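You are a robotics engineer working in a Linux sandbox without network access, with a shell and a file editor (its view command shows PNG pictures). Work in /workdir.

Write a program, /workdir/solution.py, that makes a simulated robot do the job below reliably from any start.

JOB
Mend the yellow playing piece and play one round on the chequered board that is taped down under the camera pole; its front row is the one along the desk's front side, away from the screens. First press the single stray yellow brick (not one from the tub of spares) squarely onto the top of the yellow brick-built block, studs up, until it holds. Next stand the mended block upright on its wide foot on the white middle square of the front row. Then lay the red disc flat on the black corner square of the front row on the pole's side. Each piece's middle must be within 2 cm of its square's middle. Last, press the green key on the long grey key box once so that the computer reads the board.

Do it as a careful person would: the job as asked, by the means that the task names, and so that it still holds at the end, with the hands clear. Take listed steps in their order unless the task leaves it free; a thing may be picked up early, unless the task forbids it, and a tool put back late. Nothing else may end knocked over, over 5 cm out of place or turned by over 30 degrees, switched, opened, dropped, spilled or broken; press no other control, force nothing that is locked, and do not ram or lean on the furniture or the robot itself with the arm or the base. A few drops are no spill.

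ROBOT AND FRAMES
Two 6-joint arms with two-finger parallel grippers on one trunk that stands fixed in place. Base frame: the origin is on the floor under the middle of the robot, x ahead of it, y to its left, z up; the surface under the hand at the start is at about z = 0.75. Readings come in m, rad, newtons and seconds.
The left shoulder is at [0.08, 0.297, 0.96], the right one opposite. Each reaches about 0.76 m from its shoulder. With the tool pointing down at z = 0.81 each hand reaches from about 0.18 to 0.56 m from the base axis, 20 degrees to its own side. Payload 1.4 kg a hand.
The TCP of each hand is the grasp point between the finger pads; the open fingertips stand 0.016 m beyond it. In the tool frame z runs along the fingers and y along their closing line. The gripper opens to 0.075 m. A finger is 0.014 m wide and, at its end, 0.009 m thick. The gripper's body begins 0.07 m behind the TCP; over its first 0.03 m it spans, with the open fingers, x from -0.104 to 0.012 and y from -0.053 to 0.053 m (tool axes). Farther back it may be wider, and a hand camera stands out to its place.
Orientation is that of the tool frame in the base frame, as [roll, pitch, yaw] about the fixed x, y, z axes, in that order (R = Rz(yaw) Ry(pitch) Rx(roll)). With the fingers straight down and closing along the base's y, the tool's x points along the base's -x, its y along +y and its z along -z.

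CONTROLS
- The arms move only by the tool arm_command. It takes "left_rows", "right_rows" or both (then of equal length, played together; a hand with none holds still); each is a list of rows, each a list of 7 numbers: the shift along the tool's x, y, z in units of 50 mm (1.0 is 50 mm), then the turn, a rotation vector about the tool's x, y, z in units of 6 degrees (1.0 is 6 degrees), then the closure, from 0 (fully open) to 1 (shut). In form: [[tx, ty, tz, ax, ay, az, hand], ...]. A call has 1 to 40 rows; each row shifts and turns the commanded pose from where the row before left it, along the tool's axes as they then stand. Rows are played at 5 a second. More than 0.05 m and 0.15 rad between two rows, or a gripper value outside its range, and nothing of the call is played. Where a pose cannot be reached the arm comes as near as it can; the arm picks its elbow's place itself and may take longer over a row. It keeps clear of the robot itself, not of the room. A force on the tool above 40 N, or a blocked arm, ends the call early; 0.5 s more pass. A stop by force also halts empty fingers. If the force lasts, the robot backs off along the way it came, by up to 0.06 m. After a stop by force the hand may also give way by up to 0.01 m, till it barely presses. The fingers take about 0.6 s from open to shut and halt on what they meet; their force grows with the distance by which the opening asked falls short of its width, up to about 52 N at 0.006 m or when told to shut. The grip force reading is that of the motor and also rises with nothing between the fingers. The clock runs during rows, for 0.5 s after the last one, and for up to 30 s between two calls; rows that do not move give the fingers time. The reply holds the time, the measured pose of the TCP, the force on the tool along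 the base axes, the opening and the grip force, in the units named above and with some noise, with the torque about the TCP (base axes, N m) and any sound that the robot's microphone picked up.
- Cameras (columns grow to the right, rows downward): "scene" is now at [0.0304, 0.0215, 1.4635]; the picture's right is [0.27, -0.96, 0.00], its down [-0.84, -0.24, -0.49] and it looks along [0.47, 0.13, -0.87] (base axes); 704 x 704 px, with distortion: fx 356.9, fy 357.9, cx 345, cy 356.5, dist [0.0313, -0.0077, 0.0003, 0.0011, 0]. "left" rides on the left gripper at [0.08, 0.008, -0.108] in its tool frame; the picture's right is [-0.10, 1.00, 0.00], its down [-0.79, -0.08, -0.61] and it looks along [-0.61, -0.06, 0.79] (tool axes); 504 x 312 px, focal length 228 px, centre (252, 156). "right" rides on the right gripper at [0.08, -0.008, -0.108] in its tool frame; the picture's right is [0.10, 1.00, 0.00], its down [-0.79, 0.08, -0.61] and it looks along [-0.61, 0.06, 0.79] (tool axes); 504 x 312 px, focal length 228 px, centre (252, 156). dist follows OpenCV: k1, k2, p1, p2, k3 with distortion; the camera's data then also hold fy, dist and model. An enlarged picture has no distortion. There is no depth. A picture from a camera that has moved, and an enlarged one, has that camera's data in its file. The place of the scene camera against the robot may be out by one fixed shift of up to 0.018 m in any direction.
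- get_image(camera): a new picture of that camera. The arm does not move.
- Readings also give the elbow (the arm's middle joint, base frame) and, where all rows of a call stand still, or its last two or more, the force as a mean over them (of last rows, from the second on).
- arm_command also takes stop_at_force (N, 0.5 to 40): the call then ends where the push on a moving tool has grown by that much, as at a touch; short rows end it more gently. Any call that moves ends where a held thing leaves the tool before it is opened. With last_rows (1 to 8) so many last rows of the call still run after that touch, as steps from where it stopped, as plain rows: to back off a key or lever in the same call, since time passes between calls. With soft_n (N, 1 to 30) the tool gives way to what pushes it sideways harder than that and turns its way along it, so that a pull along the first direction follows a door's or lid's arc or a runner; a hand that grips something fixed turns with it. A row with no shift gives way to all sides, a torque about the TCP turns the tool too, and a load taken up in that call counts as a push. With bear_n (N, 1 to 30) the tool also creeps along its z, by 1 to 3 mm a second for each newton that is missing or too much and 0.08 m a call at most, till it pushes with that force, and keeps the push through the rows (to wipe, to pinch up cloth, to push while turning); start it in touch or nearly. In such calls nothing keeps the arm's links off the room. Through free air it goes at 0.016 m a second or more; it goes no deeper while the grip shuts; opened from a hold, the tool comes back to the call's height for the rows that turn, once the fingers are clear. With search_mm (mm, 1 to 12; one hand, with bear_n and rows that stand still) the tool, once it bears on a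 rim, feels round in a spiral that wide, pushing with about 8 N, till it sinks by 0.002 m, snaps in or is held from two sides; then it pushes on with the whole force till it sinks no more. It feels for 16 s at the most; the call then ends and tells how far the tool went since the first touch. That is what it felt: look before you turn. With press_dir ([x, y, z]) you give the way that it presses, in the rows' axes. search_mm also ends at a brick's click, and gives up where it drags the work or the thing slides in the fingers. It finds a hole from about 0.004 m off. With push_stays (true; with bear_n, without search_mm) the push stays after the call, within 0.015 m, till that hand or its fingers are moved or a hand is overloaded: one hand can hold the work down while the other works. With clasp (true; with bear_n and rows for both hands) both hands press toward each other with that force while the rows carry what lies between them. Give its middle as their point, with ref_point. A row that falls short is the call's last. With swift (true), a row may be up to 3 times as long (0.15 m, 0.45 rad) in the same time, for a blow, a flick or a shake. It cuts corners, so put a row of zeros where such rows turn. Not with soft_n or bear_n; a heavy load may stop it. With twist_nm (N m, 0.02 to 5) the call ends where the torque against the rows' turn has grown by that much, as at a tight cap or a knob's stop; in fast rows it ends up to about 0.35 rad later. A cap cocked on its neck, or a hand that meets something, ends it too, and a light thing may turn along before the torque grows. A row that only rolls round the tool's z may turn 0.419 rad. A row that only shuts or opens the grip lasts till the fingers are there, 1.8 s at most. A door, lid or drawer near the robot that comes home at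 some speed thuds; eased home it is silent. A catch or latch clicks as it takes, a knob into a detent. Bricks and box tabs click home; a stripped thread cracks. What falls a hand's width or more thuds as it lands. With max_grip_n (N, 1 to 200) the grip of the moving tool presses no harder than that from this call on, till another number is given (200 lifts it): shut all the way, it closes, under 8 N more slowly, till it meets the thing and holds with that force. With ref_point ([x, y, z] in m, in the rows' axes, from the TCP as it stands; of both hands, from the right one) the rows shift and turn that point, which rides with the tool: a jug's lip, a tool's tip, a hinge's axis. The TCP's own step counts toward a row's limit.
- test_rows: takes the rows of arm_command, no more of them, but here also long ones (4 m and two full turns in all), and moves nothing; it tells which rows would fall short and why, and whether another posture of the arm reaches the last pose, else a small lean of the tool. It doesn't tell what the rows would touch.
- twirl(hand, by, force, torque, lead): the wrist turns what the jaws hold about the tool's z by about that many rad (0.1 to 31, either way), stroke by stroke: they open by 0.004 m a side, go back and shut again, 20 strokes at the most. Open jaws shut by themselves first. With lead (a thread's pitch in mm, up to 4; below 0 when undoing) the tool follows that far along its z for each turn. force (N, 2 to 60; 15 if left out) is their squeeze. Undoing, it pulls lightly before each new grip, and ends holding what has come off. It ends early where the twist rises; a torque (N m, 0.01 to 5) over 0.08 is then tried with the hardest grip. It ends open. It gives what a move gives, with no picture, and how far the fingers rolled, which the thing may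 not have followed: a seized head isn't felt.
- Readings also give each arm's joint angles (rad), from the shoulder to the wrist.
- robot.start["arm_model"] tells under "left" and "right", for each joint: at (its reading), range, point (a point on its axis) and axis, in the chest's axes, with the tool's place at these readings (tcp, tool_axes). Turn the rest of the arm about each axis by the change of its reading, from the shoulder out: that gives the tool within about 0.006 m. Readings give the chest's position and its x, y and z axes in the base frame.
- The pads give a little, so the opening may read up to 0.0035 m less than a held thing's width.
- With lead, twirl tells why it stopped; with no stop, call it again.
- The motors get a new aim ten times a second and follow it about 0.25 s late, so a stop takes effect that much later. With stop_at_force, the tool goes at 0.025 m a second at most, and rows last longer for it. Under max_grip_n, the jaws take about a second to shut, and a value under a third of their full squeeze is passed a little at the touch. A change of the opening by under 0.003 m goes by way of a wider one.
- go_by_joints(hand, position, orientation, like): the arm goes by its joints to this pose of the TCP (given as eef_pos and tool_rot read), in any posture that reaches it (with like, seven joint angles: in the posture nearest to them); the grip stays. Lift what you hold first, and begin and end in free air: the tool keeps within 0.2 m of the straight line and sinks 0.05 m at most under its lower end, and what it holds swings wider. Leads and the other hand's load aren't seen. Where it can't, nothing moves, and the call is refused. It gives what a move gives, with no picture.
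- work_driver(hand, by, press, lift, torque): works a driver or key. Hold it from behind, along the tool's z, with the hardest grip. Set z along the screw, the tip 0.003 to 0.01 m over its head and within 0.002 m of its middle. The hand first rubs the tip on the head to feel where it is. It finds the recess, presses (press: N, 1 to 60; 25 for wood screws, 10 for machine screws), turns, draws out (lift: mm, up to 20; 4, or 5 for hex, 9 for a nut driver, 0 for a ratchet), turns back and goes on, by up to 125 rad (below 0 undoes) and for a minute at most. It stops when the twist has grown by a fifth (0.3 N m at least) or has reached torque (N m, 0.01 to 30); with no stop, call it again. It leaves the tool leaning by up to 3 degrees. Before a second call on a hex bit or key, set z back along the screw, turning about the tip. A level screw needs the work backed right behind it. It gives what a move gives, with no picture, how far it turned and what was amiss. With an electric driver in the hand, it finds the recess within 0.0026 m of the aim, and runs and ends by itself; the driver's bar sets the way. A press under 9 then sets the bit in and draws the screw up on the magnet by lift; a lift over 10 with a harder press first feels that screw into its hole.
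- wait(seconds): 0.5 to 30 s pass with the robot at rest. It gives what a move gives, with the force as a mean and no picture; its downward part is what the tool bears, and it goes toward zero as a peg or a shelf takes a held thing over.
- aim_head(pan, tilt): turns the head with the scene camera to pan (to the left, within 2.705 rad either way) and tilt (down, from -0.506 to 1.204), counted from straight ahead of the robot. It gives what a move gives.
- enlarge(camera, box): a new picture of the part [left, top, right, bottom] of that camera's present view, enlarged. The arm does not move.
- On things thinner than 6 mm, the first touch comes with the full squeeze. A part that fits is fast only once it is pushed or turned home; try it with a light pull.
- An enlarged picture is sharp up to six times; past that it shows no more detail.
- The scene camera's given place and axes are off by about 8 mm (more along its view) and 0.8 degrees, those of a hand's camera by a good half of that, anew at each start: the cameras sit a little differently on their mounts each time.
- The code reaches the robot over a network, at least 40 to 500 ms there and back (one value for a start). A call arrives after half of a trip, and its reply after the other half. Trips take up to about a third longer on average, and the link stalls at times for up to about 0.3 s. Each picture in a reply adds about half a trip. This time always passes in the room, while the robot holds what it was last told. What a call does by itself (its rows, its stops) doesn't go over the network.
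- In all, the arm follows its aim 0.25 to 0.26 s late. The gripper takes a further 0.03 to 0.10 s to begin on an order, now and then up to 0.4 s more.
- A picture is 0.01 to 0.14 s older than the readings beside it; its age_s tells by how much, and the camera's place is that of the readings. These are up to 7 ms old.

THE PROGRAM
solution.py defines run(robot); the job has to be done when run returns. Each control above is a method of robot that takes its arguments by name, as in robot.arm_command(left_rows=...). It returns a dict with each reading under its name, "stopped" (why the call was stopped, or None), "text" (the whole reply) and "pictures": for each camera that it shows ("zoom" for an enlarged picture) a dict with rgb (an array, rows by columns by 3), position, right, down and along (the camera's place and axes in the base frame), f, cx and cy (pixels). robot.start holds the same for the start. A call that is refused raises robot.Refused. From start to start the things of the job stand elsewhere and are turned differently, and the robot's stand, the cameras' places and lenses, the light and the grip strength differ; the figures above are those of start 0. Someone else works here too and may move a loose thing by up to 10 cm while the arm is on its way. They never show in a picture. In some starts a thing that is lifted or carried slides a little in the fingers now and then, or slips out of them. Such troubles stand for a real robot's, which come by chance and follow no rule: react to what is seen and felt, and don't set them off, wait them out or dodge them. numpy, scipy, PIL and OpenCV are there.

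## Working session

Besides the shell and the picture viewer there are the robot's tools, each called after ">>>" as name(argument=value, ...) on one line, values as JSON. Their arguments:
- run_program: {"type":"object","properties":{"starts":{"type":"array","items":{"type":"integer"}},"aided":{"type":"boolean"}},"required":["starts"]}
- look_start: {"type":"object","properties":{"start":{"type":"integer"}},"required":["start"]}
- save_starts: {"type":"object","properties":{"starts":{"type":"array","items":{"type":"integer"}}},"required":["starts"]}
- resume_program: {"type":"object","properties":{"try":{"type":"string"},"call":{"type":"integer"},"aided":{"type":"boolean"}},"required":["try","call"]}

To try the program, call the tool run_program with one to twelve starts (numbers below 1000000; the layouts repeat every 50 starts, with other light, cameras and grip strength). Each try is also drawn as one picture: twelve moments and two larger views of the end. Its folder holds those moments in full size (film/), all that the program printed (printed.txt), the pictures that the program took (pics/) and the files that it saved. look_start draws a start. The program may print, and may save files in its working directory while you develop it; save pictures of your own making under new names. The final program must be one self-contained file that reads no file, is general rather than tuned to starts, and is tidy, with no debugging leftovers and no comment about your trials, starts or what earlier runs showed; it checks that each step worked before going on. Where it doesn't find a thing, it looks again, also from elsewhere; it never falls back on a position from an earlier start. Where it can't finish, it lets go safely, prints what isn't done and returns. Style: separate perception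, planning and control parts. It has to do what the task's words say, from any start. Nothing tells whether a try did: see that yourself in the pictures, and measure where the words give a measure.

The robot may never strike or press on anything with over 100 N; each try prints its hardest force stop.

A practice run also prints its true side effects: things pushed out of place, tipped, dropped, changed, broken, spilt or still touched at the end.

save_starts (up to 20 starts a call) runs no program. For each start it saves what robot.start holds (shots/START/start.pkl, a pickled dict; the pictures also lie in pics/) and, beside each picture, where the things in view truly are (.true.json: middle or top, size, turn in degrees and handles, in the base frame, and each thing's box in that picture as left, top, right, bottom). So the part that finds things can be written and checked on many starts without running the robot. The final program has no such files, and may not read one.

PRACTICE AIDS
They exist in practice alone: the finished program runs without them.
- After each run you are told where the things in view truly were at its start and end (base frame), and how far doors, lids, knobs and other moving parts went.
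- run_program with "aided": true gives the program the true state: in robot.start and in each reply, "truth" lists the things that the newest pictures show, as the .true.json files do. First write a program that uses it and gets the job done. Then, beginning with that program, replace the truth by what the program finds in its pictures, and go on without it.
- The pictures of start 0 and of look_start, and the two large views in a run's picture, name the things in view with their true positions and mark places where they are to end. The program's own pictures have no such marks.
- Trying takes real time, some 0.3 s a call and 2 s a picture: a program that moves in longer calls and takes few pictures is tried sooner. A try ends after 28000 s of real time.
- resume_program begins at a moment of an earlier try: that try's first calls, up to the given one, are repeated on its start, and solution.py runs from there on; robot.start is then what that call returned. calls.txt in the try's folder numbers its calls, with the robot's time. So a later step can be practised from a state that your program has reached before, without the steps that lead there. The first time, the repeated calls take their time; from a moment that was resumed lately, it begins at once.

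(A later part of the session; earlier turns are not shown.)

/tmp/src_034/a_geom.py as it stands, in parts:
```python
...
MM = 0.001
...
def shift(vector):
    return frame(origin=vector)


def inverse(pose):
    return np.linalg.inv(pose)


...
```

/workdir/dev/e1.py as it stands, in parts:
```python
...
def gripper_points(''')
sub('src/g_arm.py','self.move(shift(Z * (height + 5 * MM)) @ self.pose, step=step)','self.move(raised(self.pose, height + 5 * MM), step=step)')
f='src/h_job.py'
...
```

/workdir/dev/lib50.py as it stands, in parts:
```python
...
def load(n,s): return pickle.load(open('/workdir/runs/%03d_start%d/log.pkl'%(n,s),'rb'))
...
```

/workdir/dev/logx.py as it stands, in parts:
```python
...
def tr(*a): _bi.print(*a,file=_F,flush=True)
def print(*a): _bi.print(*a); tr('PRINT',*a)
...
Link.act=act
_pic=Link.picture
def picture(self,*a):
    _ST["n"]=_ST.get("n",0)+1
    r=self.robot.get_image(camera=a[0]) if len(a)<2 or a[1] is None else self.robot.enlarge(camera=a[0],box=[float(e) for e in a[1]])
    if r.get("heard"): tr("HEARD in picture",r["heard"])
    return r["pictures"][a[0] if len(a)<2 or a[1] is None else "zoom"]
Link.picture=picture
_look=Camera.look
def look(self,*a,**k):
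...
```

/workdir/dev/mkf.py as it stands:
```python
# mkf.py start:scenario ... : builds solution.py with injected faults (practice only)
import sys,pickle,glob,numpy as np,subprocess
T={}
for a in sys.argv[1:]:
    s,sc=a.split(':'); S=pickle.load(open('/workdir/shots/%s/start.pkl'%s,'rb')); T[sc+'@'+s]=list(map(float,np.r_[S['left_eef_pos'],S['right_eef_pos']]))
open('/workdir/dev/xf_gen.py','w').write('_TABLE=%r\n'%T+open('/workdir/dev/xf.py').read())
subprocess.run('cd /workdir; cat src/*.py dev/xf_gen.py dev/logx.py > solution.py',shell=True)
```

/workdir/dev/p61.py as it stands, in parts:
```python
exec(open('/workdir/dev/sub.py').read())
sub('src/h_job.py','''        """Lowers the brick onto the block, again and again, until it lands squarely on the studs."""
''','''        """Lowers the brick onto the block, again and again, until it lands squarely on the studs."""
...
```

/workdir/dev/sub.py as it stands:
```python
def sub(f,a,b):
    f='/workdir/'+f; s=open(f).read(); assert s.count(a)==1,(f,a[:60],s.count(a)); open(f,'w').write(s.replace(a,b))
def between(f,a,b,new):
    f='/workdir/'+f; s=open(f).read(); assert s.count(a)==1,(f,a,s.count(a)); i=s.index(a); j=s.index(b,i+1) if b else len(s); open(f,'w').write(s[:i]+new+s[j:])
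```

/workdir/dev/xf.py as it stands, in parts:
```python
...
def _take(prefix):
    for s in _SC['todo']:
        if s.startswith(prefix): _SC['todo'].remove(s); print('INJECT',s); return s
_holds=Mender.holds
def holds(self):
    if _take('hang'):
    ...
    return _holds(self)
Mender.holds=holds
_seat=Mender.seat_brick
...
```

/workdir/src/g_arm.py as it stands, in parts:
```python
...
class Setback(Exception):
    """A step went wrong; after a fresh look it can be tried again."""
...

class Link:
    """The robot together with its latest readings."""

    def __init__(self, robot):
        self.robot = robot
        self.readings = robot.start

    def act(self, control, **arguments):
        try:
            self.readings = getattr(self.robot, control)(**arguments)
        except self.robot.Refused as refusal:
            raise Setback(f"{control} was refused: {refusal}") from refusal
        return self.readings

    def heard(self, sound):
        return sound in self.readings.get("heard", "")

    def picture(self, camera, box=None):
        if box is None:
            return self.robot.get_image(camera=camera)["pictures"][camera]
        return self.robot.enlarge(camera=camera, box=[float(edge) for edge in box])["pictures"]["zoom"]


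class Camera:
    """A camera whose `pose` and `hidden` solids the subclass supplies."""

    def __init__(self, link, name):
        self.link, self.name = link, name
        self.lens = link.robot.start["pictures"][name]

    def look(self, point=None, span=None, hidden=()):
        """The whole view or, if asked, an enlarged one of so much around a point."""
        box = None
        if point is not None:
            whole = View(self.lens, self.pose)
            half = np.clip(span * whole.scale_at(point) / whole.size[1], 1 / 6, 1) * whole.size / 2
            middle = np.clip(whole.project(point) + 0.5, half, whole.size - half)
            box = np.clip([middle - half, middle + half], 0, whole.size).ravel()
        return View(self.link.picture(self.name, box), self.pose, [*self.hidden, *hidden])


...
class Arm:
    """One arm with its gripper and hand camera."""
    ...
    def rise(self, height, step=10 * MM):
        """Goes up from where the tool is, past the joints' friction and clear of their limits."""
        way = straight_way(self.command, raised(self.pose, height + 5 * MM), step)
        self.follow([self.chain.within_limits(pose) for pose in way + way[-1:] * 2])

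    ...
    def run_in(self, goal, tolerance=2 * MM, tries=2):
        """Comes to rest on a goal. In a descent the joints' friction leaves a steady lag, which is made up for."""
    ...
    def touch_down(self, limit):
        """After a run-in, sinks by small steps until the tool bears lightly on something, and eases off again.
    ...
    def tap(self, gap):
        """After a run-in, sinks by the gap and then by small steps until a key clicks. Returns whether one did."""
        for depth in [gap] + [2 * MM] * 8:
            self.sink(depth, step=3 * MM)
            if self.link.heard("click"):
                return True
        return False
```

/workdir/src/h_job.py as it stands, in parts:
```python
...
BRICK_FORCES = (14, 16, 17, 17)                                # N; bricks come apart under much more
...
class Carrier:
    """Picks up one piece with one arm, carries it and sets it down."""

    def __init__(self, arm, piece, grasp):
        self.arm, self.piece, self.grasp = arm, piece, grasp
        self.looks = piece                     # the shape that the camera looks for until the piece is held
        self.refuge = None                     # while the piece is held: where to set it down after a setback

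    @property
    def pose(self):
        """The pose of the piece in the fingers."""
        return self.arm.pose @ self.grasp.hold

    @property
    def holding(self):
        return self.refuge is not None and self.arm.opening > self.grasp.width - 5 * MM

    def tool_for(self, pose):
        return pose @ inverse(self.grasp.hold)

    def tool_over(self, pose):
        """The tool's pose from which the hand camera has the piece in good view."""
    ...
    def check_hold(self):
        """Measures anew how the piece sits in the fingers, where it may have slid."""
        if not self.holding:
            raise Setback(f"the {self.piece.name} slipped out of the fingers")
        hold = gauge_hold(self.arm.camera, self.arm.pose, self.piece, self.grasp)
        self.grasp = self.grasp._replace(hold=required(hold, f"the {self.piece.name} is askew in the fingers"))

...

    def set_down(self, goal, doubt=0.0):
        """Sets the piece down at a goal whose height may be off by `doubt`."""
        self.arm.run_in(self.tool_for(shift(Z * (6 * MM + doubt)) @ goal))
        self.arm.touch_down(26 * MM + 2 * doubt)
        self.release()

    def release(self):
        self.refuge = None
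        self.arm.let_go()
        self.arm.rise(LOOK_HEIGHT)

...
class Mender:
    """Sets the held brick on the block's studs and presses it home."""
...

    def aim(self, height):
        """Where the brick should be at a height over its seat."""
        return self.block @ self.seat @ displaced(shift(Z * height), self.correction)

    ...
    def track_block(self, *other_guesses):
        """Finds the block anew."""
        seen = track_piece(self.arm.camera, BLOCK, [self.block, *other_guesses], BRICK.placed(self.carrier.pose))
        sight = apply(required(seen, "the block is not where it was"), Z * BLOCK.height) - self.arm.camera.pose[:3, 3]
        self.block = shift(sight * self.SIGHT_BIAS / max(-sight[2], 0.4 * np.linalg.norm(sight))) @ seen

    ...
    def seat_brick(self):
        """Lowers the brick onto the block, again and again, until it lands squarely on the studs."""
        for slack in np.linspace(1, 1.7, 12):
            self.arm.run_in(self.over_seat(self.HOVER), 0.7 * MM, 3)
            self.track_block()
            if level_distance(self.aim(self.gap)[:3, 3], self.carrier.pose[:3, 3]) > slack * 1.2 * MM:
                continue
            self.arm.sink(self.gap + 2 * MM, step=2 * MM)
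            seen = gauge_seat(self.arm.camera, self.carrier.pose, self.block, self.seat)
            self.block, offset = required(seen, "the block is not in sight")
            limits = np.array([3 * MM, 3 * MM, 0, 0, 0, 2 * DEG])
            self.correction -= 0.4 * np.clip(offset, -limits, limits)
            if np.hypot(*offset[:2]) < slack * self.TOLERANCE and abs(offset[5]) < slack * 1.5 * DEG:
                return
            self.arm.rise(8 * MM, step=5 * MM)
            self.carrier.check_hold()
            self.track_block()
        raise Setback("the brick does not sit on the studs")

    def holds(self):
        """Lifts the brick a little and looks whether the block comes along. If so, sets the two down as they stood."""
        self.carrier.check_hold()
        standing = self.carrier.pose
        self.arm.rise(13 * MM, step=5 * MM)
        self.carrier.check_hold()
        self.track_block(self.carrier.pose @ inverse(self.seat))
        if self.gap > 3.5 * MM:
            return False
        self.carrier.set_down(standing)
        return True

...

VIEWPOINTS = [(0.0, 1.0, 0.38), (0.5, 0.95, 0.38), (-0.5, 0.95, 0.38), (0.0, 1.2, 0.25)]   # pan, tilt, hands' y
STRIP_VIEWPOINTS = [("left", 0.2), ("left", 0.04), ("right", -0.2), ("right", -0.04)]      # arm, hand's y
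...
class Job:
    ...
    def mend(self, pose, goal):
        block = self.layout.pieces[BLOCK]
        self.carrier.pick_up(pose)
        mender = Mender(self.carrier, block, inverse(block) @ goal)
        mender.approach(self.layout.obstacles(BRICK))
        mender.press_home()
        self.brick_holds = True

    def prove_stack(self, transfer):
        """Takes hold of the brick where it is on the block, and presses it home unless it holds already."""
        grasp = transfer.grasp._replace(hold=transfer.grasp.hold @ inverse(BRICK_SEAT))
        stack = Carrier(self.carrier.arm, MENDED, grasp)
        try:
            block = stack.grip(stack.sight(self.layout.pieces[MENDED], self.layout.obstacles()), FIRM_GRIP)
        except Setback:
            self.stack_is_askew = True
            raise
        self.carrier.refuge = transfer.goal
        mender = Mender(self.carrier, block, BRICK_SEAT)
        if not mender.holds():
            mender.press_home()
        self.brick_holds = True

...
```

```bash
cd /workdir; mkdir -p old/src_063 && cp src/*.py old/src_063/; python3 - <<'E'
exec(open('/workdir/dev/sub.py').read())
between('src/g_arm.py','class Link:','class Camera:','''class Link:
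    """The robot together with its latest readings and the sounds that it has heard."""

    def __init__(self, robot):
        self.robot = robot
        self.readings, self.sounds = robot.start, ""

    def _call(self, control, **arguments):
        try:
            reply = getattr(self.robot, control)(**arguments)
        except self.robot.Refused as refusal:
            raise Setback(f"{control} was refused: {refusal}") from refusal
        self.sounds += reply.get("heard", "")
        return reply

    def act(self, control, **arguments):
        self.readings = self._call(control, **arguments)
        return self.readings

    def picture(self, camera, box=None):
        if box is None:
            return self._call("get_image", camera=camera)["pictures"][camera]
        return self._call("enlarge", camera=camera, box=[float(edge) for edge in box])["pictures"]["zoom"]

    def listen_anew(self):
        self.sounds = ""

    def heard(self, sound):
        return sound in self.sounds


''')
sub('src/g_arm.py','''Returns whether one did."""
        for depth in [gap]''','''Returns whether one did."""
        self.link.listen_anew()
        for depth in [gap]''')
between('src/h_job.py','    def set_down(self, goal, doubt=0.0):','    def release(self):','''    def lower(self, goal, doubt=0.0):
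        """Lowers the piece until it stands at a goal whose height may be off by `doubt`."""
        self.arm.run_in(self.tool_for(shift(Z * (6 * MM + doubt)) @ goal))
        self.arm.touch_down(26 * MM + 2 * doubt)

    def set_down(self, goal, doubt=0.0):
        self.lower(goal, doubt)
        self.release()

''')
sub('src/h_job.py','''lands squarely on the studs."""
''','''lands squarely on the studs."""
        self.arm.link.listen_anew()
''')
between('src/h_job.py','    def holds(self):','VIEWPOINTS = [(0.0','''    def lifts_block(self):
        """Lifts the brick and looks whether the block comes along. If so, stands the two as they stood."""
        self.carrier.check_hold()
        standing = self.carrier.pose
        self.arm.rise(18 * MM, step=5 * MM)
        self.carrier.check_hold()
        self.track_block(self.carrier.pose @ inverse(self.seat))
        if self.gap > 6 * MM:
            return False
        self.carrier.lower(standing)
        return True

    def press_home(self, joined=False):
        """Presses the brick, harder each time, until it has snapped in and lifts the block, and lets go of it.
        A brick that is not quite home can lift the block too."""
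        for force in BRICK_FORCES:
            if joined and self.snapped:
                break
            if not joined:
                self.seat_brick()
            self.arm.press(force)
            joined = self.lifts_block()
            if not self.snapped and self.tip_height < 2 * MM:
                raise Setback("the brick sits so deep in the fingers that their tips reach the block")
        if not joined:
            raise Setback("the brick does not hold")
        self.carrier.release()


''')
sub('src/h_job.py','''    def aim(self, height):''','''    @property
    def snapped(self):
        """Whether the brick has been heard to snap in since it was last seated."""
        return self.arm.link.heard("snap")

    def aim(self, height):''')
sub('src/h_job.py','''        mender.press_home()
        self.brick_holds = True

    def prove_stack''','''        mender.press_home()
        self.brick_holds = mender.snapped

    def prove_stack''')
sub('src/h_job.py','''        if not mender.holds():
            mender.press_home()
''','''        mender.press_home(joined=mender.lifts_block())
''')
sub('dev/xf.py','''_holds=Mender.holds
def holds(self):''','''_holds=Mender.lifts_block
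def lifts_block(self):''')
sub('dev/xf.py','Mender.holds=holds','''Mender.lifts_block=lifts_block
_press=Arm.press
def press(self,force):
    _press(self,force)
    if force>10 and self.link.heard('snap') and _take('deaf'): self.link.listen_anew()
Arm.press=press''')
s=open('/workdir/dev/logx.py').read()
i=s.index('_pic=Link.picture'); j=s.index('_look=Camera.look')
s=s[:i]+'''_pic=Link.picture
def picture(self,*a):
    _ST["n"]=_ST.get("n",0)+1; before=self.sounds
    r=_pic(self,*a)
    if self.sounds!=before: tr("HEARD in picture",self.sounds[len(before):])
    return r
Link.picture=picture
'''+s[j:]
open('/workdir/dev/logx.py','w').write(s)
E
python3 - <<'E'
import pickle,glob
S=set()
for f in glob.glob('/workdir/runs/06[013]_start*/log.pkl'):
    for l in pickle.load(open(f,'rb'))['log']:
        if l['kind']=='move': S.add(repr(l['r'].get('heard','ABSENT')))
print(S)
E
grep -n "def next_transfer" -B3 -A50 src/f_plan.py
```

```text
{"'click'", "'snap, pop'", "'snap'", "'ABSENT'"}
231-        transfers = (self.transfer(piece, *goals_on_desk(piece, attitude, spots), rough=True) for attitude in attitudes)
232-        return next(filter(None, transfers), None)
233-
234:    def next_transfer(self, piece):
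235-        """The transfer of a piece to its goal or one that has to prepare for it, and whether it is the former."""
236-        involved = [other for other in (BRICK, BLOCK, MENDED) if other in self.pieces] if piece is BRICK else [piece]
237-        for other in involved:
238-            if self.must_be_moved(other, is_pressed_on=other is not piece):
239-                return self.to_free_spot(other), False
240-        merit = lambda transfer: -1 if transfer is None else min(transfer.merit, 1)
241-        direct = self.to_goal(piece)
242-        if merit(direct) < FAIR_MERIT:
243-            moves = [move for move in map(self.to_free_spot, involved) if move is not None]
244-            prospects = [merit(self.after(move).to_goal(piece)) + 0.1 * merit(move) for move in moves]
245-            if moves and (direct is None or max(prospects) > merit(direct) + 0.3):
246-                return moves[np.argmax(prospects)], False
247-        return direct, True
248-
249-
250-def plan_key_press(chains, cap, obstacles):
251-    """The arm and the tool pose that put the shut fingertips on a key's cap."""
252-    options = list(itertools.product(np.arange(0, 360, 10) * DEG, LEANS[LEANS >= 0]))
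253-    tools = np.array([tool_pose(cap, yaw, lean) @ shift([-3 * MM * bool(lean), 0, -FINGERTIP])
254-                      for yaw, lean in options])
255-    plans = []
256-    for side, chain in chains.items():
257-        values = comfort(chain, tools, 0, obstacles)
258-        merits = np.minimum(values, 1) + 0.1 * np.tanh(values) - 0.2 * np.array(options)[:, 1]
259-        merits -= 0.05 * abs(chain.solve(tools)[:, -1])
260-        plans.append((merits.max(), side, tools[merits.argmax()]))
261-    return max(plans, key=lambda plan: plan[0])
262-
263-
264-def straight_way(start, goal, step):
265-    """Poses on the line to a goal, a row apart."""
266-    way = difference(goal, start)
267-    count = int(np.ceil(max(np.linalg.norm(way[:3]) / step, np.linalg.norm(way[3:]) / 0.1, 1)))
268-    return [displaced(start, way * (i + 1) / count) for i in range(count)]
269-
270-
271-def plan_route(chain, start, goal, points, obstacles):
272-    """Waypoints to a goal. They follow the joints, raised or drawn in as far as the obstacles ask."""
273-    shares = np.linspace(0, 1, int(abs(chain.solve(goal) - chain.solve(start)).max() / 0.06) + 3)
274-    direct = np.array([chain.forward(chain.solve(start) * (1 - s) + chain.solve(goal) * s)[0] for s in shares])
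275-    direct[[0, -1]] = start, goal
276-    inward = unit((chain.turret - direct[:, :3, 3]) * [1, 1, 0]) * np.sqrt(np.sin(np.pi * shares).clip(0))[:, None]
277-    routes = []
278-    for lift, pull in sorted(itertools.product((0, 0.02, 0.05, 0.08), (0, 0.04, 0.08)), key=sum):
279-        route = direct.copy()
280-        heights = np.maximum([start[2, 3], goal[2, 3]], min(start[2, 3], goal[2, 3]) + lift)
281-        route[:, 2, 3] = np.interp(shares, [0, 1], heights)
282-        route[:, :3, 3] += inward * pull
283-        routes.append(route)
284-    room = lambda poses: np.array([clearance(chain, poses, points, obstacles).min(), 0.1 * chain.slack(poses).min()])
```

```bash
cd /workdir; python3 dev/mkf.py 24:stop 6:stop 41:stop 5:deaf+stop 11:hang+stop 13:loose+stop 29:stop 47:stop 49:stop 15:stop 44:stop 3:stop
```

```text
(no output)
```

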